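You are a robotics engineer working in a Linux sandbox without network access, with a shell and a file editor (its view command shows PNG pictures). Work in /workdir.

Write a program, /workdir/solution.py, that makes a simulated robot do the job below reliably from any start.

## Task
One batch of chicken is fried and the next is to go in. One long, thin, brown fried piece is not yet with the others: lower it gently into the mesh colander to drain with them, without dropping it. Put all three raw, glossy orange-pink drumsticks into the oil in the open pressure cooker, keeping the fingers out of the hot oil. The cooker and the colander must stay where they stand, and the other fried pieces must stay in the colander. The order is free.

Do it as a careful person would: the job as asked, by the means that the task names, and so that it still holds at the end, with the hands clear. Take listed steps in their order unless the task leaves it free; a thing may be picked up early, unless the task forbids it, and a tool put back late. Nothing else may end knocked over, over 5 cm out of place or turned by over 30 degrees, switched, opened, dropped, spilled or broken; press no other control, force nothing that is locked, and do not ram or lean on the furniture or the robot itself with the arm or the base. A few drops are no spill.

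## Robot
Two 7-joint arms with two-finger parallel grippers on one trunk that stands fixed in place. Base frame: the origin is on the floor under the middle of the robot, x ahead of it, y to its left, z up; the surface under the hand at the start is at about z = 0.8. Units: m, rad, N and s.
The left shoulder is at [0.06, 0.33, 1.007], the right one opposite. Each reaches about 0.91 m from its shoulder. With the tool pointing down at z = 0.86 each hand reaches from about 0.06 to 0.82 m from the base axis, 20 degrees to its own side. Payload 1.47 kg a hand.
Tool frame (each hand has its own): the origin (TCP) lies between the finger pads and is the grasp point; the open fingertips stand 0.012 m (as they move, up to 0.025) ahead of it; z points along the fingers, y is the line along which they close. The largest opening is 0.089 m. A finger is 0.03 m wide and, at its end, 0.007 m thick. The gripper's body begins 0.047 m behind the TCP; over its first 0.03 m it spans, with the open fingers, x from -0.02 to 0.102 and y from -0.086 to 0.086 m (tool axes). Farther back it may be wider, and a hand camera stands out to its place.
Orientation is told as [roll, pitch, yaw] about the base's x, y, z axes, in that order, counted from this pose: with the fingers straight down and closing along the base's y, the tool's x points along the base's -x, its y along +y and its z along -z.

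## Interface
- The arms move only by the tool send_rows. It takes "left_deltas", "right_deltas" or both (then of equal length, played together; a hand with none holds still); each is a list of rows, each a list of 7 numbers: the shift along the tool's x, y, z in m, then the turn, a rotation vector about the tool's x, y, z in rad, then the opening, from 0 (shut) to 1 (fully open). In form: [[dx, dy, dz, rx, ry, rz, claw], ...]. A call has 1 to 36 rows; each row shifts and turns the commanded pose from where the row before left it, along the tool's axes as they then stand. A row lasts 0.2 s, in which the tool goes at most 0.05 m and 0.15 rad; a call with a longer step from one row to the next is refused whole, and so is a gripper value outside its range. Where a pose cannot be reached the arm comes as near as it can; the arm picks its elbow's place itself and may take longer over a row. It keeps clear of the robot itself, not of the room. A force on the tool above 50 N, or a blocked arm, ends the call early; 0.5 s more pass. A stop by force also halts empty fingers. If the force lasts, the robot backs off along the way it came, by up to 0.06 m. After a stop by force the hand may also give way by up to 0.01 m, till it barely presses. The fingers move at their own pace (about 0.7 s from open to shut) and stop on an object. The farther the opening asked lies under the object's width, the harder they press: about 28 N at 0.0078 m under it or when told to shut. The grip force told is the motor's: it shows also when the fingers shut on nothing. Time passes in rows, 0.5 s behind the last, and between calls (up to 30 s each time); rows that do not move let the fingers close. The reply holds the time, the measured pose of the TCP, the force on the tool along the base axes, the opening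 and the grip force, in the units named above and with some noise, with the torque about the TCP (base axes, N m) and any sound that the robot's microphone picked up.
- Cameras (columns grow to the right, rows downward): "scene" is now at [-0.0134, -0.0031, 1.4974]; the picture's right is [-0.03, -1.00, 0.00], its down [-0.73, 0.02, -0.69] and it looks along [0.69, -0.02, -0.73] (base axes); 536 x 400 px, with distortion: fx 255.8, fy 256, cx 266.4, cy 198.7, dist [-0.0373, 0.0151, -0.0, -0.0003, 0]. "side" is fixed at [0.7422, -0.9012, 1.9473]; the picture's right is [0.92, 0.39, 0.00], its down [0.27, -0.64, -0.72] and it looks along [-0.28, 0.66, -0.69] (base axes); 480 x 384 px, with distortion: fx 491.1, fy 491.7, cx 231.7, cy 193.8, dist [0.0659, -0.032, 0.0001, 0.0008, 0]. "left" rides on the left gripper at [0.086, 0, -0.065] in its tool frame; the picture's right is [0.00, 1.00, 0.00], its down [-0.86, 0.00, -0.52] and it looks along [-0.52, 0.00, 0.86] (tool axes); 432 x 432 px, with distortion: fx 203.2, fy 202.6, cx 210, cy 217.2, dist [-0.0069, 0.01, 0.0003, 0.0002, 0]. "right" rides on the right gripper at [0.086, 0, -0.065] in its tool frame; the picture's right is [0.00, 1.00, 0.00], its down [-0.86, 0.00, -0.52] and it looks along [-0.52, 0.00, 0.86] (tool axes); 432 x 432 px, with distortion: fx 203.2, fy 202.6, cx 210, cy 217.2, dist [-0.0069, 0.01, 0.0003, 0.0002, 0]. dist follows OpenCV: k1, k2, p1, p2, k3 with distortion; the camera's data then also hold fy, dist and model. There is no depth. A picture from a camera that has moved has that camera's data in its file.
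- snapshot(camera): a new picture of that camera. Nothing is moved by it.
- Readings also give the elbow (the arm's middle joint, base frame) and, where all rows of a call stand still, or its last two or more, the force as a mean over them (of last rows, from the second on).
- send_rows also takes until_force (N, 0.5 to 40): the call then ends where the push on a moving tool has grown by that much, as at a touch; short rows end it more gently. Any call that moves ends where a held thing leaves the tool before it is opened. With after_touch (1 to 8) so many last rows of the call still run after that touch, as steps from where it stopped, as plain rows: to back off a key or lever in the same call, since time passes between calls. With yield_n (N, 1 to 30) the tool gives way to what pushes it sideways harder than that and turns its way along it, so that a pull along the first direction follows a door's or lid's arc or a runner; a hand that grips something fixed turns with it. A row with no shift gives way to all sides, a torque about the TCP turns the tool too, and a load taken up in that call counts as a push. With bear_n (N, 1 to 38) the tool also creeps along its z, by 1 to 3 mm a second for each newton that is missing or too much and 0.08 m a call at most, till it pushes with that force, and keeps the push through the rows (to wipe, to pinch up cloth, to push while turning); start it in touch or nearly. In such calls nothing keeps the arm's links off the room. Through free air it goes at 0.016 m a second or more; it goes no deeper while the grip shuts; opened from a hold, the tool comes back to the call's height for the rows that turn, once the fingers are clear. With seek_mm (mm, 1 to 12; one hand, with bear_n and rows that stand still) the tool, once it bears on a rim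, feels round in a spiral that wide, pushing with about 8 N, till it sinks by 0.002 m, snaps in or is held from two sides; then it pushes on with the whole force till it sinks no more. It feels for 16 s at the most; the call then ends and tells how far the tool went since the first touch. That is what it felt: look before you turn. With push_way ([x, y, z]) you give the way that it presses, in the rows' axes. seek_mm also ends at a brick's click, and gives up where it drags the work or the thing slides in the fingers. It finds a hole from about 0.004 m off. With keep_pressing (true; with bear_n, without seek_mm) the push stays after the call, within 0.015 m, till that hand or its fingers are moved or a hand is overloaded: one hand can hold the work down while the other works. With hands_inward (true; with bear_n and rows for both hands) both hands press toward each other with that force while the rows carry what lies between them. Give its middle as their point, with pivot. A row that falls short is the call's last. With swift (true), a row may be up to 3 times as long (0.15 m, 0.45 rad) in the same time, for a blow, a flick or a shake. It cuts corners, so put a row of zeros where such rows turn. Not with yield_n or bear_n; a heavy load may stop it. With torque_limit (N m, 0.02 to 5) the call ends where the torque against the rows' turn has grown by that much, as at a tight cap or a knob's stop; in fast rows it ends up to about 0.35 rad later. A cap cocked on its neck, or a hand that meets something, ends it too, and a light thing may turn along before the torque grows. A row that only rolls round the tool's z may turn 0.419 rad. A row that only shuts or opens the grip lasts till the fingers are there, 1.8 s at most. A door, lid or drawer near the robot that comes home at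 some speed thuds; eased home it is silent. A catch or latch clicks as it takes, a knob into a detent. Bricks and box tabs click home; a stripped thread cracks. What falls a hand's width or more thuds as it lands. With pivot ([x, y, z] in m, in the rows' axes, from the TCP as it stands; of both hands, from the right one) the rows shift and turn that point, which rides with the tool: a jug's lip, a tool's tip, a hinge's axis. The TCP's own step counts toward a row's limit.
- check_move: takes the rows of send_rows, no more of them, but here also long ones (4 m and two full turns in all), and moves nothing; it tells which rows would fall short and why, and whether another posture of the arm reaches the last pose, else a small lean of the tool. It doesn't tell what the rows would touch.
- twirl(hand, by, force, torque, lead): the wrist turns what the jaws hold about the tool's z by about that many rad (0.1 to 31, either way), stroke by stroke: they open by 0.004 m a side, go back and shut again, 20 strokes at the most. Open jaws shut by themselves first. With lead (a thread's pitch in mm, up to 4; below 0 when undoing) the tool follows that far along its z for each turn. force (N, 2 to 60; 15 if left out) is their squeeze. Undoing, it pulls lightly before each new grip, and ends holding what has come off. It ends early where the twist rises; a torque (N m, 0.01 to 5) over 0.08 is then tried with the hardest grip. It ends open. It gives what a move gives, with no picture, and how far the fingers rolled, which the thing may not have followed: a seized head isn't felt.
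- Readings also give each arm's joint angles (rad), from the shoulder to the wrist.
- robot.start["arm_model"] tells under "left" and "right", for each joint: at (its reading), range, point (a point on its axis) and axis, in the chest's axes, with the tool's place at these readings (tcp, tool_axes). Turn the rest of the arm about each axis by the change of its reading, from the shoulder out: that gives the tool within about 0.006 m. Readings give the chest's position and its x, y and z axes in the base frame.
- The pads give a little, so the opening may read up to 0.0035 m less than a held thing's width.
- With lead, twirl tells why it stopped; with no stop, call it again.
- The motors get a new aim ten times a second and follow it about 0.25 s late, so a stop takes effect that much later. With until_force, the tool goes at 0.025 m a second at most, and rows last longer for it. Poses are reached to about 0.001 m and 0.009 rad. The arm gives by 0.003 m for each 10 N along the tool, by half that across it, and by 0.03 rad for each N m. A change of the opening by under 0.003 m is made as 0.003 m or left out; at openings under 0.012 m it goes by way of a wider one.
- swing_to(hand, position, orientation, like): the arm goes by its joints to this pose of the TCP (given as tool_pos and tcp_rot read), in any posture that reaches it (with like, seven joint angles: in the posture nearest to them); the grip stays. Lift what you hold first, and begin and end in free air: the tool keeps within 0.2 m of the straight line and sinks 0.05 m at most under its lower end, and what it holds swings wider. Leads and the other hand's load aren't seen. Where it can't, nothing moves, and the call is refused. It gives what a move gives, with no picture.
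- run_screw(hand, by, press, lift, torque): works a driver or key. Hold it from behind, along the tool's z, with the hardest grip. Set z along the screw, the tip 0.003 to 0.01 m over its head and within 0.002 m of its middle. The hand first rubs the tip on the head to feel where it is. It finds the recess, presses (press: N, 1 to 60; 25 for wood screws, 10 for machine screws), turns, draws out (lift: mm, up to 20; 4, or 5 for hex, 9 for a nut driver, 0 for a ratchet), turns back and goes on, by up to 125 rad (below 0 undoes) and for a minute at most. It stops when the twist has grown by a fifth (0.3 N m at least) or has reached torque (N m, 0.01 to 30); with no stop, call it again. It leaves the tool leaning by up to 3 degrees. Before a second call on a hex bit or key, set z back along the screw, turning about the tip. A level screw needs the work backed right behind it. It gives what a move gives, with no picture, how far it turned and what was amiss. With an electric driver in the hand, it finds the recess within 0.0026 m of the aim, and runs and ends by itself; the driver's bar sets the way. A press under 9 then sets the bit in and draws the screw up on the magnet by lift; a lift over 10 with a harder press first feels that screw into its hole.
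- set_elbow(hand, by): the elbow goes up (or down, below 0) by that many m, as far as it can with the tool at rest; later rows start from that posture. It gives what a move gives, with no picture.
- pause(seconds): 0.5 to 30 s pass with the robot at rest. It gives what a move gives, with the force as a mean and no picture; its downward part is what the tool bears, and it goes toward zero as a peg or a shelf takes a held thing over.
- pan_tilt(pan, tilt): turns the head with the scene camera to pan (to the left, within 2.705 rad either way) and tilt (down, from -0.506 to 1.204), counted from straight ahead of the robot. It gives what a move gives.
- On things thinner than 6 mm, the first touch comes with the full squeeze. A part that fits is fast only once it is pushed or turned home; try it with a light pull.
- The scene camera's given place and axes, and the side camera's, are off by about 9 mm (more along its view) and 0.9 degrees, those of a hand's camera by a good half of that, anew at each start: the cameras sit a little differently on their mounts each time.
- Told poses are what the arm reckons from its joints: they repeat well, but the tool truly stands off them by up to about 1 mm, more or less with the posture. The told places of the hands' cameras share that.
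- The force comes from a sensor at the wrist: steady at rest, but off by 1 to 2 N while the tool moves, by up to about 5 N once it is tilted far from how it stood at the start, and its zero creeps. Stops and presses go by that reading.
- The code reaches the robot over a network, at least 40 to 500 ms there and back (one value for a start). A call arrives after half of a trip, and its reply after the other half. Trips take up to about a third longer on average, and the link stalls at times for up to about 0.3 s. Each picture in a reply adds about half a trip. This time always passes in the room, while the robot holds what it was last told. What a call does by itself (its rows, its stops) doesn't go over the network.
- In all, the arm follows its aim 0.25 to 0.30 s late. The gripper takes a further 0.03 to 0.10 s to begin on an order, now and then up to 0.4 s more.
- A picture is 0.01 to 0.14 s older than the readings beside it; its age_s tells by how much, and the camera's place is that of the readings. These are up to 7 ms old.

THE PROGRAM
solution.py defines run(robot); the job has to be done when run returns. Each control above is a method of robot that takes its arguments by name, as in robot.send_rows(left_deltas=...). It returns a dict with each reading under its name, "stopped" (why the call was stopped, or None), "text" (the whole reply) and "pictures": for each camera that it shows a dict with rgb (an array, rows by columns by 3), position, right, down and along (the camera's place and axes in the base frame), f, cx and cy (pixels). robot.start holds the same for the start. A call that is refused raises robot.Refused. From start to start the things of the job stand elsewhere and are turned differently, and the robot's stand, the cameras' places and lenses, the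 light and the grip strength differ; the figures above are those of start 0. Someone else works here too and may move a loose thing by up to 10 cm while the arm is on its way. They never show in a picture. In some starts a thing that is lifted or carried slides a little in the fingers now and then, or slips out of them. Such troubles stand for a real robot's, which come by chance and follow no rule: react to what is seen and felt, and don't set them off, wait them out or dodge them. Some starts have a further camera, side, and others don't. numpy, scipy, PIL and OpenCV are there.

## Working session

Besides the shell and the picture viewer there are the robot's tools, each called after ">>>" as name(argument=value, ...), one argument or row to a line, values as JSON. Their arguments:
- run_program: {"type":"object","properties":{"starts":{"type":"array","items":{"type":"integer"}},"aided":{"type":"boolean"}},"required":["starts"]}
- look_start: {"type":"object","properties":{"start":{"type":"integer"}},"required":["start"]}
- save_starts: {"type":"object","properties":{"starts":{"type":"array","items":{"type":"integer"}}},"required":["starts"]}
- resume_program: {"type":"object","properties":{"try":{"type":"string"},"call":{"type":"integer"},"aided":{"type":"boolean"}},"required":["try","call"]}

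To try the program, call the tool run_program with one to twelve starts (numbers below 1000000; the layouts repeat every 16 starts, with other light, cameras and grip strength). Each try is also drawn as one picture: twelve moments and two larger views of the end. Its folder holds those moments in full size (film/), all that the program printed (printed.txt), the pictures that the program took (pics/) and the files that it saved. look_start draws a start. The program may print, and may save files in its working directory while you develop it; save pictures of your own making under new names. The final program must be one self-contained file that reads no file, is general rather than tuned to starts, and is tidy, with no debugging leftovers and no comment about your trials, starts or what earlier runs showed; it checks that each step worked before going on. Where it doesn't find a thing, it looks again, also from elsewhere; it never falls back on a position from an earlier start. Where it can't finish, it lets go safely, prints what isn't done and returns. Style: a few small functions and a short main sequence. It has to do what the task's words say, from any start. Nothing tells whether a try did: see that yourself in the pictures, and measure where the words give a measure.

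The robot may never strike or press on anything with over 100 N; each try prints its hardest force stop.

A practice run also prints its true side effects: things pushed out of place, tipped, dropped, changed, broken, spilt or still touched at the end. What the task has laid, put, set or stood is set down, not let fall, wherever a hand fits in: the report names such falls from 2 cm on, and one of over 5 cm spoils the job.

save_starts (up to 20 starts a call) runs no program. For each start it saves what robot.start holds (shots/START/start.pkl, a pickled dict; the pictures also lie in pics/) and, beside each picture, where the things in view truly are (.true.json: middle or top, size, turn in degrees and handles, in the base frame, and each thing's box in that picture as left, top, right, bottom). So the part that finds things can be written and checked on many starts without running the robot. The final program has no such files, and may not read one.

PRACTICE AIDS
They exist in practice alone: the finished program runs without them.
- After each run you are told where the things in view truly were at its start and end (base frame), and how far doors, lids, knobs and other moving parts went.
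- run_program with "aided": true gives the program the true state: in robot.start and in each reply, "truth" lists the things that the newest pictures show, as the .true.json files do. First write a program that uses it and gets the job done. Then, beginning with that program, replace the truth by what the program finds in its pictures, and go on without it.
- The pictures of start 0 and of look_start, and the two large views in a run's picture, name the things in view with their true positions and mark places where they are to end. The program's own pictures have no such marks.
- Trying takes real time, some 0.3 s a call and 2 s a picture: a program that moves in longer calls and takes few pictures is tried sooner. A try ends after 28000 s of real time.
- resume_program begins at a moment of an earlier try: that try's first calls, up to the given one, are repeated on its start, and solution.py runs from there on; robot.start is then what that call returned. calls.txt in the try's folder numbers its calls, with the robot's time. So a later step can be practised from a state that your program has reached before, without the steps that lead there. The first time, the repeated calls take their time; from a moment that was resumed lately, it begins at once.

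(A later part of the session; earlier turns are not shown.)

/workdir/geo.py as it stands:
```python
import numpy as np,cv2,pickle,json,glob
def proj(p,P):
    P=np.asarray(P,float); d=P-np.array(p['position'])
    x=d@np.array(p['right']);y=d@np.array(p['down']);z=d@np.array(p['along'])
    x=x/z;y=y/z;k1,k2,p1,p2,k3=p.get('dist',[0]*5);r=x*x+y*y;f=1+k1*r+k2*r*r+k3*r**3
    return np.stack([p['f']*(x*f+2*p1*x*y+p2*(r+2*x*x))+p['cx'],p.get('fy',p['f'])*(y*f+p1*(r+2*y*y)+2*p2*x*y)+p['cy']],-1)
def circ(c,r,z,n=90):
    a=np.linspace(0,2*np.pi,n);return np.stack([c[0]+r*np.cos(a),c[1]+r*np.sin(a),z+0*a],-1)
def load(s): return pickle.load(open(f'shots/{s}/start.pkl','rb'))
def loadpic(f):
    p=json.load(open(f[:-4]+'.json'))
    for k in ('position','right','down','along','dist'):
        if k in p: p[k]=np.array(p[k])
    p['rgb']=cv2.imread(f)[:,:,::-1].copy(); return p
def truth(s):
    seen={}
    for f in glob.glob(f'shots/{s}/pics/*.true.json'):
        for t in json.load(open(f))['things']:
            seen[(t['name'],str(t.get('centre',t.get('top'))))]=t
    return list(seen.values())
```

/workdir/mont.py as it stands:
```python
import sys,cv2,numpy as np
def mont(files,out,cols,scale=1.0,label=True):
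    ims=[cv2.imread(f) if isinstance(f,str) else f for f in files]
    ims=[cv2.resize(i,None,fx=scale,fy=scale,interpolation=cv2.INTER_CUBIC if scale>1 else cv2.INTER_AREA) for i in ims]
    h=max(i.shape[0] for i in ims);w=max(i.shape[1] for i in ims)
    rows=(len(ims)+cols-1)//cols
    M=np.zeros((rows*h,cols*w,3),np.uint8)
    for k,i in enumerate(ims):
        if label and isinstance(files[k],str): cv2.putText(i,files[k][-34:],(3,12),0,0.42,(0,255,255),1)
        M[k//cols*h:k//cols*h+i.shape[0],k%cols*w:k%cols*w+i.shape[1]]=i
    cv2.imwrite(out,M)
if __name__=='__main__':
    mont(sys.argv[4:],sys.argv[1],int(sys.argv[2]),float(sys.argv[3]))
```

```bash
cd /workdir; ls runs/005_start100 runs/005_start100/pics | grep -v json | tr '\n' ' '; python3 mont.py v/a.png 5 0.75 $(for s in 100 106 107; do ls runs/005_start$s/pics/*.png | tail -n +5; done)
```

```text
runs/005_start100: calls.txt film film.png pics printed.txt solution.py truth.pkl  runs/005_start100/pics: 000_left.png 000_right.png 000_scene.png 000_side.png 006_scene.png 007_left.png 008_right.png 010_left.png 014_right.png 
```

View /workdir/v/a.png

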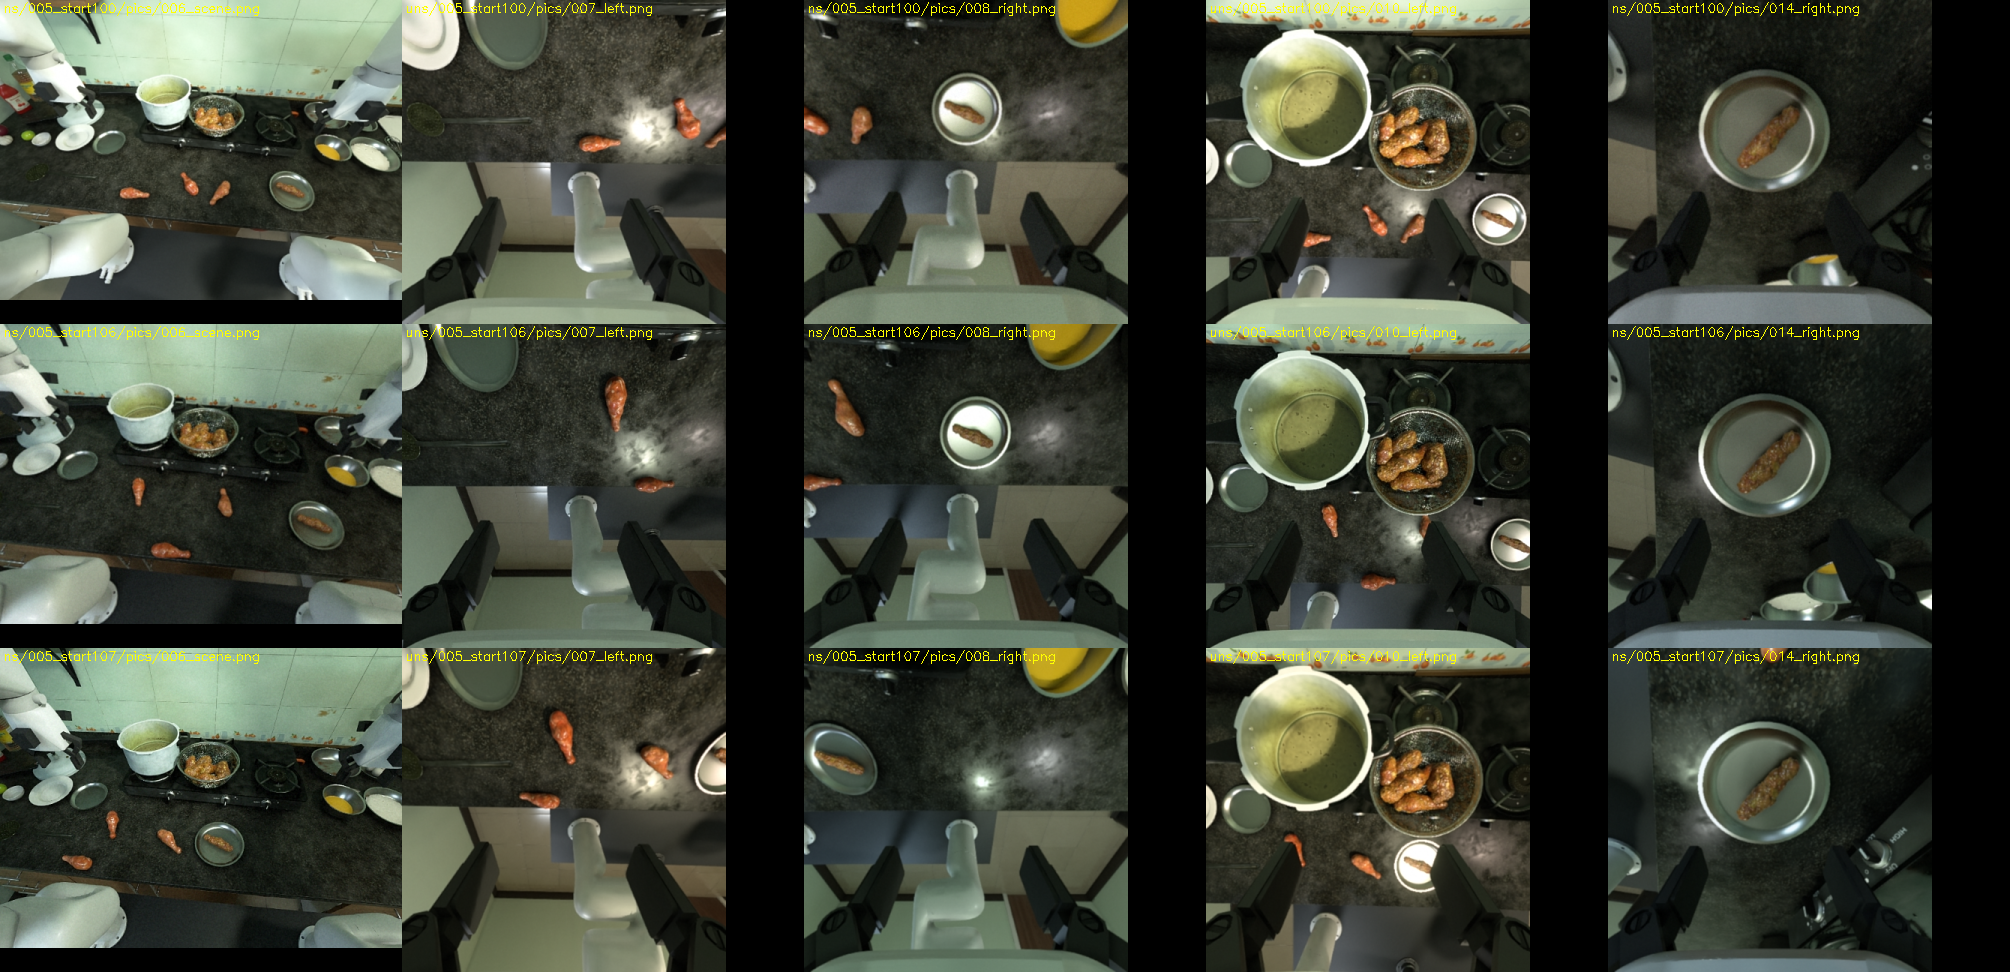

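```bash
cd /workdir; cat > t1.py <<'E'
from geo import *
from mont import mont
def plan(p,c,half,z,res):
    xs=np.arange(-half[0],half[0],res)+c[0];ys=np.arange(-half[1],half[1],res)+c[1]
    X,Y=np.meshgrid(xs,ys,indexing='ij');uv=proj(p,np.stack([X,Y,z+0*X],-1)).astype(np.float32)
    return cv2.remap(p['rgb'],uv[...,0],uv[...,1],cv2.INTER_LINEAR)
def warm(rgb):
    f=cv2.GaussianBlur(rgb.astype(np.float32),(0,0),0.8)
    s=f.sum(2);ch=f/(s[...,None]+1)
    grey=(np.ptp(ch,axis=2)<0.12)&(s>60)&(s<650)
    w=np.median(ch[grey],0)*3
    f=f/w
    return (f[...,0]-f[...,1])/(f.sum(2)+30),(f[...,0]-f[...,2])/(f.sum(2)+30),w
ims=[]
fs=[f'runs/005_start{s}/pics/{n}.png' for s,n in [(100,'014_right'),(106,'014_right'),(107,'014_right'),(110,'014_right'),(106,'008_right'),(107,'007_left'),(107,'006_scene'),(110,'006_scene')]]
for f in fs:
    p=loadpic(f);a,b,w=warm(p['rgb']);print(w)
    g=lambda m,k:cv2.applyColorMap(np.clip(m/k*255,0,255).astype(np.uint8),cv2.COLORMAP_TURBO)
    ims.append(np.vstack([p['rgb'][:300,-432:,::-1],g(a,0.25)[:300,-432:],g(b,0.4)[:300,-432:]]))
mont(ims,'v/a.png',8,0.55)
E
python3 t1.py
```

```text
[1.0057106 1.073672  0.8802991]
[0.952061  1.1030993 0.9087013]
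[0.9447684  1.1095688  0.92930907]
[0.8958387  1.1008536  0.95993316]
[0.9641027  1.0955139  0.90842074]
[1.0629241  1.0774488  0.82844085]
[0.94249225 1.1149256  0.93770766]
[0.9338506 1.0991323 0.9517726]
```

View /workdir/v/a.png

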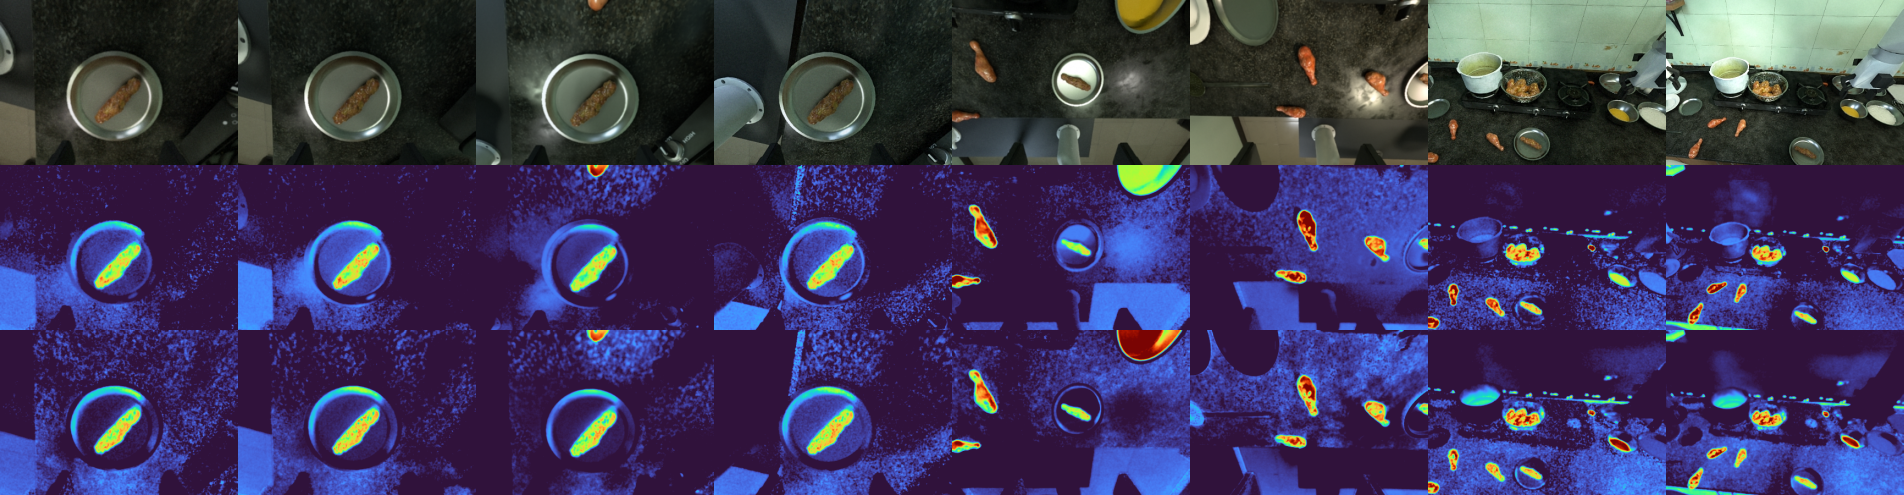

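```bash
cd /workdir; cat > per.py <<'E'
import numpy as np, cv2
from dataclasses import dataclass
from scipy.signal import fftconvolve
COUNTER=0.80
AXIS=0.02
# half widths along a piece, from its thick end to its thin end
OUTLINE={'raw':([-0.062,-0.056,-0.045,-0.028,-0.01,0.01,0.028,0.04,0.054,0.062],[0.004,0.015,0.021,0.025,0.023,0.016,0.011,0.010,0.011,0.004]),
         'fried':([-0.06,-0.054,-0.02,0.02,0.054,0.06],[0.004,0.011,0.015,0.015,0.011,0.004])}
def unit(a): return np.array([np.cos(a),np.sin(a)])
def project(pic,points):
    d=points-pic['position']
    depth=np.maximum(d@pic['along'],1e-3)
    x,y=d@pic['right']/depth,d@pic['down']/depth
    k1,k2,p1,p2,k3=pic.get('dist',np.zeros(5))
    r=np.minimum(x*x+y*y,3.0)
    gain=1+k1*r+k2*r**2+k3*r**3
    u=pic['f']*(x*gain+2*p1*x*y+p2*(r+2*x*x))+pic['cx']
    v=pic.get('fy',pic['f'])*(y*gain+p1*(r+2*y*y)+2*p2*x*y)+pic['cy']
    return u.astype(np.float32),v.astype(np.float32)
def grid(centre,half,res):
    axes=[c+res*np.arange(-round(h/res),round(h/res)+1) for c,h in zip(centre,np.broadcast_to(half,2))]
    return np.stack(np.meshgrid(*axes,indexing='ij'),-1)
def from_above(pic,image,xy,z,border=cv2.BORDER_CONSTANT):
    return cv2.remap(image,*project(pic,np.dstack([xy,np.full(xy.shape[:2],z)])),cv2.INTER_LINEAR,borderMode=border)
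def balanced(pic):
    rgb=cv2.GaussianBlur(pic['rgb'].astype(np.float32),(0,0),0.6)
    total=rgb.sum(2)
    share=rgb/(total[...,None]+1)
    grey=(np.ptp(share,axis=2)<0.13)&(total>60)&(total<650)
    return rgb/(3*np.median(share[grey],0)) if grey.sum()>500 else rgb
def redness(pic):
    rgb=balanced(pic)
    return (rgb[...,0]-rgb[...,1])/(rgb.sum(2)+30)
def silhouette(kind,offsets,heading,grow=0.0):
    along,across=offsets@unit(heading),offsets@unit(heading+np.pi/2)
    s,w=OUTLINE[kind]
    return (abs(along)<s[-1]+grow)&(abs(across)<np.interp(along*s[-1]/(s[-1]+grow),s,w)+grow)
@dataclass
class Piece:
    kind:str
    xy:np.ndarray
    heading:float
    score:float
    red:float=0
    length:float=0
    neck:np.ndarray=None
def find_pieces(pic,centre,half,z=COUNTER+AXIS,res=0.002):
    xy=grid(centre,half,res)
    red=from_above(pic,redness(pic),xy,z)
    local=cv2.dilate(cv2.GaussianBlur(red,(0,0),0.003/res),np.ones((9,9)))
    meat=(red>np.maximum(0.065,0.42*local)).astype(np.uint8)
    meat=cv2.morphologyEx(cv2.morphologyEx(meat,cv2.MORPH_CLOSE,np.ones((2,2))),cv2.MORPH_OPEN,np.ones((3,3))) if 0 else cv2.medianBlur(meat,5)
    count,labels,stats,_=cv2.connectedComponentsWithStats(meat)
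    stencil=grid((0,0),0.076,res)
    shapes=[]
    for kind,full in(('raw',2*np.pi),('fried',np.pi)):
        for heading in np.arange(0,full-0.01,np.pi/18):
            body=silhouette(kind,stencil,heading)
            shapes.append((kind,heading,body.astype(np.float32),(silhouette(kind,stencil,heading,0.012)&~body).astype(np.float32)))
    found=[]
    for k in range(1,count):
        if not 0.0015<stats[k,4]*res**2<0.02: continue
        c0,r0,w,h=stats[k,:4]
        box=np.s_[r0:r0+h,c0:c0+w]
        blob=(labels[box]==k)
        while blob.sum()*res**2>0.0015:
            padded=np.pad(blob,len(stencil)//2).astype(np.float32)
            best=(0,)
            for kind,heading,body,ring in shapes:
                fit=cv2.matchTemplate(padded,body,cv2.TM_CCORR)/(body.sum()+cv2.matchTemplate(padded,ring,cv2.TM_CCORR))
                if fit.max()>best[0]: best=(fit.max(),kind,heading,xy[box].reshape(-1,2)[fit.argmax()])
            score,kind,heading,middle=best
            if score<0.5: break
            own=blob&silhouette(kind,xy[box]-middle,heading,0.008)
            blob=blob&~own
            found.append(measure(kind,xy[box][own],heading,score,float(np.median(red[box][own]))))
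    return found
def measure(kind,points,heading,score,red):
    for _ in range(2):
        along=points@unit(heading)
        low,high=np.percentile(along,[0.3,99.7])
        thick=points[along<low+0.055].mean(0)
        thin=points[along>high-0.04].mean(0)
        heading=np.arctan2(*(thin-thick)[::-1])
    u=unit(heading)
    along=(points-thin)@u
    low,high=np.percentile(along,[0.3,99.7])
    return Piece(kind,thin+u*(low+high)/2,heading,score,red,high-low,thin+u*(high-0.022))

def rim_scores(pic,xy,z,radii):
    res=xy[1,0,0]-xy[0,0,0]
    grey=np.log(pic['rgb'].astype(np.float32).mean(2)+25)
    flat=cv2.GaussianBlur(from_above(pic,grey,xy,z,cv2.BORDER_REPLICATE),(0,0),1.0)
    gx,gy=np.gradient(flat)
    edges=(gx+1j*gy)**2/(gx**2+gy**2+0.02**2)
    d=grid((0,0),radii[1]+2*res,res)@[1,1j]
    band=(abs(d)>radii[0])&(abs(d)<radii[1])
    ring=band*np.exp(-2j*np.angle(d))/band.sum()
    return fftconvolve(edges,ring,'same').real
E
cat > t2.py <<'E'
from geo import *
from per import *
import time
rows=[];T0=time.time();n=0
def check(tag,p,T):
    global n;n+=1
    F=find_pieces(p,(0.36,0.08),(0.24,0.62))
    T=[t for t in T if t['name'].startswith(('marin','long'))]
    used=set()
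    for f in F:
        d=[np.linalg.norm(f.xy-t['centre'][:2]) for t in T];i=int(np.argmin(d));t=T[i]
        if d[i]>0.04: print(tag,'FALSE',f.kind,f.xy.round(2),round(f.score,2),round(f.red,2),round(f.length,3));continue
        used.add(i);k='raw' if t['name'][0]=='m' else 'fried'
        da=(np.degrees(f.heading)-t['yaw']+180)%360-180
        if k=='fried': da=(np.degrees(f.heading)+90)%180-90
        if k!=f.kind or (k=='raw' and abs(da)>15): print(tag,'WRONG',k,f.kind,round(da),round(f.score,2),round(f.red,2),round(f.length,3))
        else: rows.append((tag.split()[-1]=='scene',k=='raw',d[i],da,f.score,f.red,f.length))
    if 'scene' in tag and len(used)<4: print(tag,'MISSED',[T[i]['name'] for i in range(len(T)) if i not in used])
for s in range(36):
    d=load(s)
    for c in('scene','left','right'): check(f'{s} {c}',d['pictures'][c],truth(s))
for s in (100,101,106,107,108,110,111):
    for f in sorted(glob.glob(f'runs/005_start{s}/pics/*.png'))[4:]: check(f'{s} {f[-13:-4].replace("_"," ")}',loadpic(f),truth(s%16))
r=np.array(rows);np.set_printoptions(precision=3,suppress=True)
for sc in(1,0):
    for raw in(1,0):
        q=r[(r[:,0]==sc)&(r[:,1]==raw)][:,2:];print('scene',sc,'raw',raw,len(q));print(np.percentile(q,[0,5,50,95,100],axis=0))
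print((time.time()-T0)/n)
E
python3 t2.py
```

```text
0 scene FALSE fried [ 0.14 -0.41] 0.68 0.1 0.127
0 scene WRONG fried raw 67 0.79 0.15 0.115
0 scene FALSE raw [ 0.54 -0.5 ] 0.66 0.13 0.11
0 scene FALSE fried [ 0.58 -0.51] 0.6 0.12 0.085
0 left WRONG fried raw 70 0.76 0.13 0.117
0 right WRONG fried raw 68 0.8 0.15 0.12
0 right FALSE raw [ 0.56 -0.52] 0.74 0.14 0.094
1 scene FALSE fried [ 0.16 -0.41] 0.63 0.1 0.114
1 scene FALSE fried [ 0.17 -0.05] 0.78 0.11 0.124
1 scene FALSE fried [0.17 0.08] 0.74 0.12 0.124
1 scene FALSE fried [0.17 0.22] 0.51 0.08 0.083
1 scene FALSE raw [0.17 0.31] 0.71 0.11 0.129
1 scene FALSE fried [0.18 0.41] 0.54 0.11 0.087
1 scene FALSE fried [0.18 0.58] 0.59 0.09 0.128
1 scene WRONG fried raw 67 0.8 0.14 0.115
1 scene FALSE raw [ 0.57 -0.52] 0.67 0.13 0.085
1 left WRONG fried raw 71 0.77 0.13 0.121
1 right FALSE raw [ 0.57 -0.52] 0.71 0.14 0.086
2 scene FALSE fried [0.17 0.24] 0.74 0.09 0.13
2 scene FALSE fried [0.17 0.36] 0.76 0.1 0.122
2 scene FALSE fried [0.17 0.04] 0.7 0.12 0.126
2 scene FALSE fried [ 0.17 -0.09] 0.74 0.12 0.125
2 scene FALSE fried [0.17 0.14] 0.58 0.09 0.081
2 scene WRONG fried raw 69 0.8 0.14 0.116
2 left WRONG fried raw 73 0.68 0.13 0.083
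3 scene FALSE fried [0.15 0.55] 0.51 0.09 0.1
3 scene FALSE fried [0.16 0.24] 0.71 0.1 0.128
3 scene FALSE raw [0.16 0.36] 0.76 0.11 0.116
3 scene FALSE fried [0.16 0.14] 0.52 0.09 0.069
3 scene FALSE fried [0.16 0.03] 0.78 0.1 0.124
3 scene FALSE fried [ 0.17 -0.1 ] 0.8 0.1 0.121
4 scene FALSE fried [ 0.16 -0.06] 0.74 0.11 0.126
4 scene FALSE fried [0.16 0.07] 0.79 0.12 0.124
4 scene FALSE fried [0.16 0.27] 0.72 0.11 0.132
4 scene FALSE fried [0.16 0.39] 0.66 0.11 0.102
4 scene WRONG fried raw 68 0.81 0.14 0.116
4 right FALSE fried [ 0.56 -0.53] 0.57 0.12 0.08
5 scene FALSE raw [0.15 0.53] 0.73 0.11 0.129
5 scene FALSE raw [0.15 0.64] 0.7 0.09 0.112
5 scene FALSE fried [0.14 0.1 ] 0.8 0.08 0.123
5 scene FALSE fried [ 0.14 -0.02] 0.86 0.08 0.112
5 scene FALSE fried [0.14 0.32] 0.75 0.11 0.133
5 scene WRONG raw raw -176 0.68 0.2 0.127
5 scene WRONG raw fried -165 0.55 0.19 0.075
5 scene FALSE raw [ 0.55 -0.5 ] 0.57 0.12 0.075
5 left WRONG fried raw 71 0.75 0.15 0.121
5 right WRONG fried raw 67 0.79 0.15 0.123
5 right WRONG raw raw -174 0.67 0.22 0.13
5 right FALSE fried [0.4  0.47] 0.62 0.21 0.085
6 scene FALSE fried [0.16 0.25] 0.74 0.09 0.13
6 scene FALSE fried [0.16 0.38] 0.74 0.11 0.125
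6 scene FALSE raw [0.16 0.54] 0.7 0.09 0.137
6 scene FALSE fried [0.15 0.04] 0.79 0.09 0.126
6 scene FALSE fried [ 0.15 -0.08] 0.85 0.09 0.116
6 scene WRONG raw raw -176 0.67 0.22 0.131
6 scene WRONG raw fried -168 0.61 0.22 0.081
7 scene FALSE fried [0.18 0.59] 0.63 0.09 0.136
7 scene FALSE fried [0.17 0.05] 0.79 0.09 0.128
7 scene FALSE fried [ 0.17 -0.08] 0.86 0.09 0.118
7 scene FALSE fried [0.17 0.15] 0.51 0.08 0.07
7 scene FALSE fried [0.17 0.26] 0.75 0.09 0.129
7 scene FALSE fried [0.18 0.38] 0.78 0.11 0.123
7 left WRONG fried raw 70 0.79 0.14 0.121
8 scene FALSE raw [0.17 0.28] 0.7 0.11 0.132
8 scene FALSE fried [0.18 0.39] 0.65 0.11 0.093
8 scene FALSE fried [0.18 0.08] 0.72 0.12 0.124
8 scene FALSE fried [ 0.18 -0.05] 0.72 0.11 0.124
8 scene FALSE fried [0.18 0.18] 0.54 0.09 0.083
8 scene WRONG fried raw 69 0.8 0.14 0.119
9 scene FALSE fried [0.17 0.58] 0.51 0.08 0.081
9 scene FALSE fried [ 0.17 -0.04] 0.74 0.11 0.13
9 scene FALSE fried [0.17 0.09] 0.79 0.11 0.126
9 scene FALSE fried [0.17 0.2 ] 0.55 0.1 0.079
9 scene FALSE raw [0.17 0.37] 0.71 0.11 0.129
9 scene FALSE fried [0.16 0.27] 0.62 0.11 0.088
9 scene WRONG raw raw -173 0.67 0.21 0.131
9 scene FALSE fried [0.39 0.47] 0.62 0.2 0.084
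10 scene FALSE fried [0.15 0.59] 0.74 0.1 0.136
10 scene FALSE raw [0.15 0.41] 0.72 0.12 0.139
10 scene FALSE fried [0.15 0.3 ] 0.68 0.11 0.096
10 scene FALSE fried [ 0.15 -0.41] 0.74 0.1 0.126
10 scene FALSE fried [ 0.15 -0.05] 0.8 0.09 0.124
10 scene FALSE fried [0.15 0.07] 0.74 0.11 0.122
10 scene WRONG fried raw 65 0.77 0.15 0.118
10 scene FALSE raw [ 0.56 -0.5 ] 0.7 0.13 0.107
10 right FALSE raw [ 0.56 -0.51] 0.7 0.13 0.102
11 scene FALSE raw [0.16 0.58] 0.7 0.1 0.137
11 scene FALSE raw [0.16 0.34] 0.69 0.11 0.125
11 scene FALSE fried [0.17 0.13] 0.81 0.09 0.125
11 scene FALSE fried [0.17 0.  ] 0.82 0.1 0.124
11 scene FALSE raw [ 0.56 -0.47] 0.68 0.14 0.112
11 scene FALSE fried [ 0.57 -0.51] 0.51 0.13 0.081
11 right FALSE raw [ 0.56 -0.51] 0.71 0.14 0.098
12 scene FALSE fried [ 0.17 -0.05] 0.76 0.1 0.128
12 scene FALSE fried [0.17 0.08] 0.78 0.1 0.124
12 scene FALSE fried [0.17 0.19] 0.53 0.09 0.077
12 scene FALSE raw [0.17 0.29] 0.7 0.11 0.13
12 scene WRONG raw raw -169 0.7 0.21 0.13
12 scene WRONG raw fried 23 0.66 0.2 0.087
12 right WRONG raw raw -170 0.7 0.25 0.124
12 right FALSE fried [0.35 0.41] 0.62 0.19 0.081
13 scene FALSE raw [0.16 0.61] 0.78 0.09 0.131
13 scene FALSE fried [0.16 0.33] 0.7 0.11 0.132
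13 scene FALSE fried [ 0.17 -0.01] 0.76 0.1 0.124
13 scene FALSE fried [0.17 0.11] 0.74 0.12 0.126
13 scene FALSE fried [0.17 0.23] 0.54 0.09 0.082
13 scene FALSE fried [ 0.18 -0.4 ] 0.65 0.1 0.111
13 scene FALSE raw [ 0.58 -0.51] 0.58 0.13 0.077
13 left WRONG fried raw 71 0.79 0.13 0.116
13 right FALSE raw [ 0.56 -0.51] 0.71 0.13 0.098
14 scene FALSE fried [0.15 0.55] 0.51 0.07 0.084
14 scene FALSE fried [ 0.15 -0.05] 0.73 0.11 0.128
14 scene FALSE fried [0.15 0.07] 0.79 0.12 0.122
14 scene FALSE fried [0.15 0.28] 0.72 0.11 0.128
14 scene FALSE fried [0.16 0.39] 0.68 0.1 0.102
14 scene WRONG raw raw -172 0.71 0.22 0.123
14 scene WRONG raw fried -159 0.59 0.22 0.08
14 right WRONG raw raw -173 0.7 0.23 0.123
14 right WRONG raw fried -162 0.58 0.22 0.076
15 scene FALSE fried [0.15 0.53] 0.73 0.09 0.122
15 scene FALSE fried [0.15 0.27] 0.76 0.1 0.128
15 scene FALSE fried [0.15 0.39] 0.66 0.11 0.106
15 scene FALSE fried [0.15 0.06] 0.81 0.09 0.13
15 scene FALSE fried [ 0.15 -0.06] 0.88 0.09 0.116
15 scene FALSE fried [ 0.15 -0.44] 0.5 0.09 0.126
15 scene WRONG fried raw 70 0.79 0.14 0.118
15 left WRONG fried raw 71 0.73 0.14 0.12
15 left FALSE raw [ 0.33 -0.27] 0.62 0.09 0.068
16 scene FALSE fried [0.16 0.37] 0.71 0.1 0.132
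16 scene FALSE fried [0.16 0.57] 0.5 0.08 0.076
16 scene FALSE fried [ 0.17 -0.02] 0.74 0.11 0.132
16 scene FALSE raw [0.17 0.11] 0.71 0.14 0.13
16 scene FALSE fried [0.16 0.23] 0.6 0.11 0.09
16 scene WRONG fried raw 68 0.79 0.15 0.115
16 scene FALSE raw [ 0.57 -0.49] 0.7 0.13 0.106
16 right FALSE raw [ 0.56 -0.5 ] 0.67 0.12 0.107
17 scene FALSE fried [ 0.16 -0.02] 0.75 0.11 0.126
17 scene FALSE fried [0.16 0.1 ] 0.75 0.11 0.124
17 scene FALSE fried [0.17 0.22] 0.53 0.09 0.08
17 scene FALSE raw [0.17 0.35] 0.7 0.11 0.131
17 scene WRONG fried raw 67 0.8 0.14 0.114
17 scene FALSE raw [ 0.56 -0.51] 0.71 0.13 0.098
17 left WRONG fried raw 69 0.75 0.13 0.089
17 right FALSE raw [ 0.56 -0.5 ] 0.71 0.13 0.107
18 scene FALSE raw [0.16 0.26] 0.71 0.14 0.13
18 scene FALSE raw [0.16 0.39] 0.72 0.13 0.13
18 scene FALSE fried [0.16 0.06] 0.76 0.11 0.128
18 scene FALSE fried [ 0.17 -0.07] 0.81 0.1 0.12
18 scene FALSE fried [0.16 0.17] 0.56 0.09 0.078
18 scene FALSE fried [ 0.18 -0.5 ] 0.53 0.09 0.088
18 scene WRONG fried raw 69 0.8 0.14 0.114
18 scene FALSE raw [0.37 0.4 ] 0.69 0.22 0.128
18 scene MISSED ['marinated drumstick']
18 left WRONG fried raw 71 0.79 0.13 0.121
19 scene FALSE raw [0.17 0.55] 0.59 0.09 0.092
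19 scene FALSE fried [0.17 0.25] 0.74 0.09 0.126
19 scene FALSE raw [0.17 0.38] 0.75 0.11 0.13
19 scene FALSE fried [0.17 0.04] 0.79 0.1 0.126
19 scene FALSE fried [ 0.17 -0.08] 0.84 0.09 0.12
19 scene FALSE fried [0.17 0.65] 0.53 0.08 0.092
20 scene FALSE fried [0.16 0.58] 0.63 0.09 0.098
20 scene FALSE raw [0.16 0.29] 0.7 0.11 0.13
20 scene FALSE fried [0.16 0.4 ] 0.7 0.11 0.102
20 scene FALSE fried [ 0.17 -0.04] 0.73 0.11 0.128
20 scene FALSE fried [0.16 0.08] 0.77 0.11 0.124
20 scene FALSE fried [0.16 0.19] 0.53 0.09 0.081
20 scene WRONG fried raw 69 0.78 0.14 0.116
21 scene FALSE fried [ 0.18 -0.  ] 0.77 0.1 0.126
21 scene FALSE fried [0.18 0.12] 0.76 0.11 0.124
21 scene FALSE fried [0.18 0.24] 0.51 0.09 0.076
21 scene WRONG raw raw -174 0.68 0.21 0.129
21 scene FALSE fried [0.43 0.46] 0.62 0.2 0.088
21 scene MISSED ['marinated drumstick']
21 left WRONG fried raw 72 0.76 0.13 0.121
21 right FALSE raw [ 0.56 -0.51] 0.71 0.14 0.093
22 scene FALSE fried [0.17 0.04] 0.76 0.11 0.126
22 scene FALSE fried [ 0.17 -0.09] 0.81 0.1 0.118
22 scene FALSE fried [0.17 0.15] 0.53 0.09 0.074
22 scene FALSE fried [0.17 0.24] 0.72 0.11 0.126
22 scene FALSE fried [0.17 0.37] 0.77 0.11 0.12
22 scene WRONG raw raw -177 0.68 0.21 0.131
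22 scene WRONG raw fried -168 0.6 0.22 0.081
23 scene FALSE fried [0.15 0.05] 0.78 0.09 0.124
23 scene FALSE fried [ 0.15 -0.08] 0.83 0.08 0.124
23 scene FALSE fried [0.15 0.25] 0.74 0.09 0.128
23 scene FALSE fried [0.15 0.38] 0.76 0.11 0.124
24 scene FALSE raw [0.17 0.4 ] 0.71 0.12 0.138
24 scene FALSE fried [0.16 0.28] 0.76 0.11 0.116
24 scene FALSE fried [ 0.16 -0.05] 0.76 0.1 0.126
24 scene FALSE fried [0.16 0.07] 0.8 0.1 0.124
24 scene WRONG fried raw 69 0.79 0.15 0.117
25 scene FALSE fried [0.19 0.57] 0.72 0.11 0.128
25 scene FALSE fried [0.18 0.08] 0.76 0.1 0.131
25 scene FALSE fried [ 0.18 -0.05] 0.83 0.1 0.124
25 scene FALSE raw [0.18 0.36] 0.71 0.13 0.135
25 scene FALSE fried [0.18 0.26] 0.59 0.11 0.081
25 scene WRONG fried raw 66 0.79 0.15 0.113
26 scene FALSE fried [0.16 0.55] 0.62 0.09 0.119
26 scene FALSE fried [ 0.15 -0.41] 0.67 0.09 0.128
26 scene FALSE fried [ 0.15 -0.02] 0.78 0.11 0.124
26 scene FALSE fried [0.15 0.1 ] 0.76 0.11 0.124
26 scene FALSE fried [0.15 0.21] 0.51 0.09 0.085
26 scene FALSE fried [0.15 0.31] 0.71 0.11 0.126
26 scene FALSE fried [0.16 0.41] 0.61 0.11 0.124
26 scene WRONG fried raw 69 0.77 0.14 0.117
26 scene FALSE raw [ 0.55 -0.51] 0.67 0.13 0.111
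26 right FALSE raw [ 0.56 -0.5 ] 0.7 0.13 0.112
27 scene FALSE raw [0.14 0.58] 0.73 0.1 0.138
27 scene FALSE fried [ 0.15 -0.02] 0.79 0.1 0.126
27 scene FALSE fried [0.15 0.1 ] 0.73 0.12 0.122
27 scene FALSE raw [0.15 0.36] 0.71 0.12 0.135
27 scene FALSE fried [0.15 0.24] 0.64 0.11 0.104
27 scene WRONG fried raw 67 0.78 0.18 0.117
27 scene FALSE raw [ 0.57 -0.49] 0.62 0.13 0.073
27 left WRONG fried raw 71 0.73 0.18 0.131
27 right FALSE raw [ 0.56 -0.52] 0.73 0.13 0.094
28 scene FALSE fried [0.16 0.55] 0.72 0.08 0.12
28 scene FALSE fried [ 0.17 -0.05] 0.75 0.11 0.128
28 scene FALSE fried [0.17 0.07] 0.78 0.12 0.124
28 scene FALSE fried [0.16 0.27] 0.72 0.11 0.126
28 scene FALSE fried [0.17 0.37] 0.51 0.11 0.077
28 scene FALSE fried [0.17 0.18] 0.54 0.1 0.079
28 scene FALSE fried [ 0.18 -0.43] 0.5 0.11 0.112
29 scene FALSE fried [0.18 0.56] 0.64 0.1 0.123
29 scene FALSE fried [ 0.17 -0.05] 0.73 0.1 0.132
29 scene FALSE fried [0.17 0.08] 0.71 0.14 0.122
29 scene FALSE fried [ 0.18 -0.17] 0.64 0.08 0.111
29 scene FALSE fried [0.18 0.23] 0.63 0.1 0.088
29 scene FALSE raw [0.17 0.32] 0.7 0.13 0.132
29 scene FALSE raw [ 0.57 -0.5 ] 0.71 0.14 0.099
29 left WRONG fried raw 70 0.78 0.15 0.121
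29 right FALSE raw [ 0.57 -0.52] 0.7 0.13 0.087
30 scene FALSE raw [0.17 0.55] 0.76 0.08 0.128
30 scene FALSE fried [0.17 0.27] 0.71 0.1 0.13
30 scene FALSE raw [0.17 0.4 ] 0.68 0.11 0.124
30 scene FALSE fried [0.17 0.06] 0.75 0.09 0.13
30 scene FALSE fried [ 0.17 -0.06] 0.81 0.1 0.124
30 scene FALSE fried [0.17 0.18] 0.54 0.09 0.082
30 scene FALSE fried [ 0.18 -0.45] 0.62 0.1 0.13
30 scene WRONG fried raw 67 0.82 0.14 0.119
30 scene WRONG raw raw -171 0.7 0.23 0.128
30 scene WRONG raw fried -159 0.64 0.21 0.085
30 right WRONG raw raw -173 0.69 0.24 0.126
30 right WRONG raw fried -163 0.6 0.2 0.079
31 scene FALSE fried [0.16 0.07] 0.76 0.1 0.13
31 scene FALSE fried [ 0.16 -0.06] 0.81 0.11 0.12
31 scene FALSE raw [0.16 0.28] 0.71 0.1 0.132
31 scene FALSE fried [0.16 0.4 ] 0.72 0.11 0.105
31 scene WRONG fried raw 68 0.79 0.13 0.119
31 right WRONG fried raw 68 0.79 0.14 0.117
32 scene FALSE fried [ 0.17 -0.41] 0.57 0.1 0.104
32 scene FALSE fried [ 0.18 -0.06] 0.76 0.11 0.124
32 scene FALSE raw [0.18 0.37] 0.71 0.13 0.137
32 scene FALSE raw [0.18 0.06] 0.69 0.14 0.126
32 scene FALSE raw [0.18 0.25] 0.68 0.16 0.131
32 scene FALSE fried [0.19 0.57] 0.57 0.1 0.098
32 scene WRONG fried raw 68 0.8 0.14 0.117
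32 scene FALSE raw [ 0.58 -0.52] 0.57 0.13 0.074
32 left WRONG fried raw 69 0.75 0.13 0.12
32 left WRONG fried raw 59 0.5 0.07 0.064
32 right FALSE raw [ 0.56 -0.51] 0.7 0.13 0.104
33 scene FALSE fried [0.17 0.55] 0.72 0.09 0.134
33 scene FALSE fried [ 0.16 -0.42] 0.75 0.1 0.125
33 scene FALSE fried [ 0.16 -0.05] 0.81 0.1 0.124
33 scene FALSE fried [0.16 0.08] 0.76 0.11 0.122
33 scene FALSE fried [0.16 0.32] 0.71 0.11 0.132
33 scene WRONG fried raw 67 0.8 0.14 0.114
33 scene FALSE raw [ 0.57 -0.52] 0.69 0.14 0.087
33 left WRONG fried raw 71 0.75 0.13 0.119
33 right FALSE raw [ 0.56 -0.52] 0.71 0.14 0.087
34 scene WRONG fried raw 67 0.79 0.15 0.12
34 left WRONG fried raw 65 0.73 0.14 0.12
34 left FALSE raw [ 0.33 -0.25] 0.66 0.08 0.073
35 scene FALSE raw [0.15 0.4 ] 0.71 0.13 0.138
35 scene FALSE raw [0.15 0.27] 0.69 0.13 0.132
35 scene FALSE fried [0.15 0.15] 0.68 0.11 0.1
35 scene FALSE fried [0.15 0.52] 0.63 0.08 0.109
35 scene FALSE fried [ 0.15 -0.48] 0.53 0.1 0.126
35 scene FALSE fried [0.15 0.03] 0.75 0.11 0.13
35 scene FALSE fried [ 0.15 -0.09] 0.82 0.1 0.116
100 006 scene FALSE raw [0.18 0.54] 0.77 0.09 0.138
100 006 scene FALSE fried [0.18 0.65] 0.53 0.08 0.093
100 006 scene FALSE fried [ 0.19 -0.48] 0.58 0.1 0.113
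100 006 scene FALSE fried [0.18 0.26] 0.68 0.11 0.095
100 006 scene FALSE fried [ 0.18 -0.05] 0.74 0.1 0.124
100 006 scene FALSE fried [0.18 0.08] 0.8 0.1 0.124
100 006 scene FALSE fried [0.18 0.18] 0.56 0.1 0.081
100 006 scene WRONG fried raw 69 0.78 0.14 0.117
100 008 right WRONG raw raw -48 0.61 0.21 0.074
100 /010 left FALSE fried [0.5  0.01] 0.6 0.09 0.126
100 /010 left FALSE raw [0.58 0.01] 0.68 0.16 0.131
100 /010 left FALSE raw [ 0.55 -0.02] 0.69 0.17 0.113
100 /010 left FALSE raw [ 0.58 -0.12] 0.65 0.15 0.103
101 006 scene FALSE fried [0.17 0.34] 0.73 0.11 0.133
101 006 scene FALSE raw [0.16 0.59] 0.68 0.08 0.136
101 006 scene FALSE fried [0.17 0.46] 0.62 0.1 0.109
101 006 scene FALSE fried [ 0.17 -0.  ] 0.75 0.11 0.124
101 006 scene FALSE fried [0.17 0.13] 0.74 0.13 0.124
101 006 scene FALSE fried [0.17 0.24] 0.55 0.1 0.084
101 006 scene FALSE fried [ 0.19 -0.48] 0.61 0.09 0.124
101 006 scene WRONG raw raw -175 0.69 0.22 0.128
101 006 scene FALSE fried [0.41 0.48] 0.61 0.21 0.08
101 006 scene FALSE raw [ 0.58 -0.49] 0.75 0.13 0.106
101 008 right FALSE raw [ 0.53 -0.5 ] 0.71 0.13 0.105
101 /010 left FALSE fried [0.5  0.07] 0.52 0.09 0.081
101 /010 left FALSE fried [ 0.56 -0.14] 0.54 0.08 0.099
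101 /010 left FALSE raw [0.57 0.07] 0.67 0.18 0.134
101 /010 left FALSE raw [0.58 0.01] 0.7 0.18 0.128
106 006 scene FALSE raw [0.17 0.56] 0.74 0.09 0.139
106 006 scene FALSE fried [0.17 0.32] 0.65 0.1 0.126
106 006 scene FALSE fried [0.18 0.44] 0.52 0.1 0.108
106 006 scene FALSE fried [ 0.17 -0.04] 0.78 0.1 0.127
106 006 scene FALSE fried [0.17 0.09] 0.73 0.11 0.124
106 006 scene FALSE fried [0.17 0.23] 0.55 0.09 0.084
106 006 scene FALSE fried [ 0.18 -0.48] 0.65 0.1 0.123
106 006 scene WRONG fried raw 69 0.77 0.15 0.12
106 006 scene FALSE raw [ 0.58 -0.51] 0.69 0.13 0.086
106 008 right FALSE raw [ 0.53 -0.5 ] 0.72 0.13 0.092
106 /010 left WRONG raw fried 159 0.64 0.18 0.078
106 /010 left FALSE fried [0.5  0.07] 0.57 0.09 0.097
106 /010 left FALSE raw [0.58 0.07] 0.67 0.18 0.13
106 /010 left FALSE raw [0.55 0.02] 0.68 0.17 0.126
106 /010 left FALSE raw [ 0.57 -0.07] 0.65 0.15 0.099
107 006 scene FALSE fried [0.15 0.3 ] 0.72 0.11 0.126
107 006 scene FALSE raw [0.14 0.56] 0.72 0.08 0.131
107 006 scene FALSE fried [0.16 0.43] 0.63 0.1 0.128
107 006 scene FALSE fried [ 0.15 -0.03] 0.75 0.11 0.125
107 006 scene FALSE fried [0.15 0.09] 0.75 0.12 0.124
107 006 scene FALSE fried [0.15 0.21] 0.52 0.09 0.081
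107 006 scene FALSE fried [ 0.15 -0.43] 0.77 0.1 0.134
107 006 scene WRONG fried raw 67 0.79 0.16 0.116
107 006 scene FALSE raw [ 0.57 -0.52] 0.7 0.14 0.087
107 008 right FALSE raw [ 0.53 -0.5 ] 0.72 0.13 0.103
107 /010 left FALSE raw [0.58 0.06] 0.67 0.17 0.13
107 /010 left FALSE raw [ 0.58 -0.06] 0.68 0.15 0.114
107 /010 left FALSE raw [0.55 0.01] 0.73 0.16 0.115
107 /010 left FALSE fried [ 0.57 -0.17] 0.55 0.08 0.091
108 006 scene FALSE raw [0.16 0.56] 0.8 0.08 0.131
108 006 scene FALSE fried [0.17 0.28] 0.78 0.11 0.127
108 006 scene FALSE fried [0.17 0.43] 0.51 0.1 0.126
108 006 scene FALSE fried [ 0.17 -0.48] 0.66 0.1 0.125
108 006 scene FALSE fried [0.16 0.08] 0.75 0.11 0.132
108 006 scene FALSE fried [ 0.16 -0.05] 0.81 0.11 0.124
108 006 scene FALSE fried [0.16 0.19] 0.56 0.1 0.083
108 006 scene WRONG fried raw 67 0.79 0.15 0.115
108 /007 left WRONG raw raw -17 0.7 0.16 0.09
108 /010 left FALSE raw [0.58 0.01] 0.68 0.16 0.129
108 /010 left FALSE raw [ 0.55 -0.01] 0.69 0.17 0.131
108 /010 left FALSE raw [ 0.57 -0.12] 0.66 0.15 0.115
110 006 scene FALSE raw [0.16 0.53] 0.77 0.08 0.127
110 006 scene FALSE fried [0.17 0.27] 0.71 0.11 0.13
110 006 scene FALSE fried [0.17 0.4 ] 0.69 0.11 0.123
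110 006 scene FALSE fried [ 0.17 -0.06] 0.79 0.1 0.126
110 006 scene FALSE fried [0.17 0.07] 0.8 0.1 0.124
110 006 scene FALSE fried [0.17 0.17] 0.55 0.09 0.078
110 006 scene FALSE fried [ 0.18 -0.48] 0.57 0.1 0.125
110 006 scene WRONG raw raw -171 0.71 0.23 0.124
110 006 scene WRONG raw fried -159 0.6 0.22 0.08
110 /010 left FALSE fried [ 0.48 -0.  ] 0.56 0.09 0.108
110 /010 left FALSE raw [0.58 0.04] 0.69 0.16 0.131
110 /010 left FALSE raw [ 0.55 -0.02] 0.68 0.16 0.134
110 /010 left FALSE raw [ 0.58 -0.09] 0.72 0.16 0.127
111 006 scene FALSE fried [ 0.16 -0.45] 0.69 0.11 0.129
111 006 scene FALSE raw [0.18 0.56] 0.77 0.1 0.138
111 006 scene FALSE fried [0.19 0.43] 0.73 0.12 0.127
111 006 scene FALSE raw [0.18 0.3 ] 0.74 0.14 0.125
111 006 scene FALSE fried [0.17 0.19] 0.67 0.11 0.095
111 006 scene FALSE fried [0.19 0.66] 0.55 0.09 0.08
111 006 scene FALSE fried [ 0.17 -0.06] 0.78 0.1 0.124
111 006 scene FALSE fried [0.17 0.07] 0.75 0.11 0.124
111 006 scene WRONG fried raw 69 0.78 0.15 0.121
111 /010 left FALSE raw [0.58 0.02] 0.66 0.19 0.131
111 /010 left FALSE raw [ 0.55 -0.02] 0.67 0.17 0.122
111 /010 left FALSE raw [ 0.58 -0.12] 0.67 0.15 0.096
111 /010 left FALSE fried [ 0.49 -0.  ] 0.5 0.09 0.092
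scene 1 raw 1 117
[[  0.001 -13.048   0.674   0.155   0.12 ]
 [  0.005  -7.212   0.687   0.164   0.123]
 [  0.013  -3.043   0.741   0.197   0.128]
 [  0.025   0.305   0.824   0.23    0.132]
 [  0.035   2.835   0.874   0.24    0.134]]
scene 1 raw 0 18
[[ 0.004 65.095  0.778  0.128  0.111]
 [ 0.006 65.525  0.78   0.13   0.111]
 [ 0.012 66.974  0.793  0.139  0.114]
 [ 0.028 68.182  0.816  0.147  0.116]
 [ 0.029 69.094  0.832  0.164  0.116]]
scene 0 raw 1 249
[[ 0.001 -9.707  0.679  0.152  0.104]
 [ 0.002 -6.236  0.713  0.165  0.118]
 [ 0.007 -2.533  0.795  0.202  0.125]
 [ 0.016  2.268  0.884  0.231  0.131]
 [ 0.025  5.611  0.944  0.249  0.137]]
scene 0 raw 0 63
[[ 0.001 65.803  0.6    0.081  0.096]
 [ 0.002 66.955  0.793  0.124  0.111]
 [ 0.005 67.901  0.836  0.135  0.115]
 [ 0.013 69.685  0.864  0.146  0.119]
 [ 0.017 70.252  0.868  0.17   0.119]]
0.4447788175169405
```

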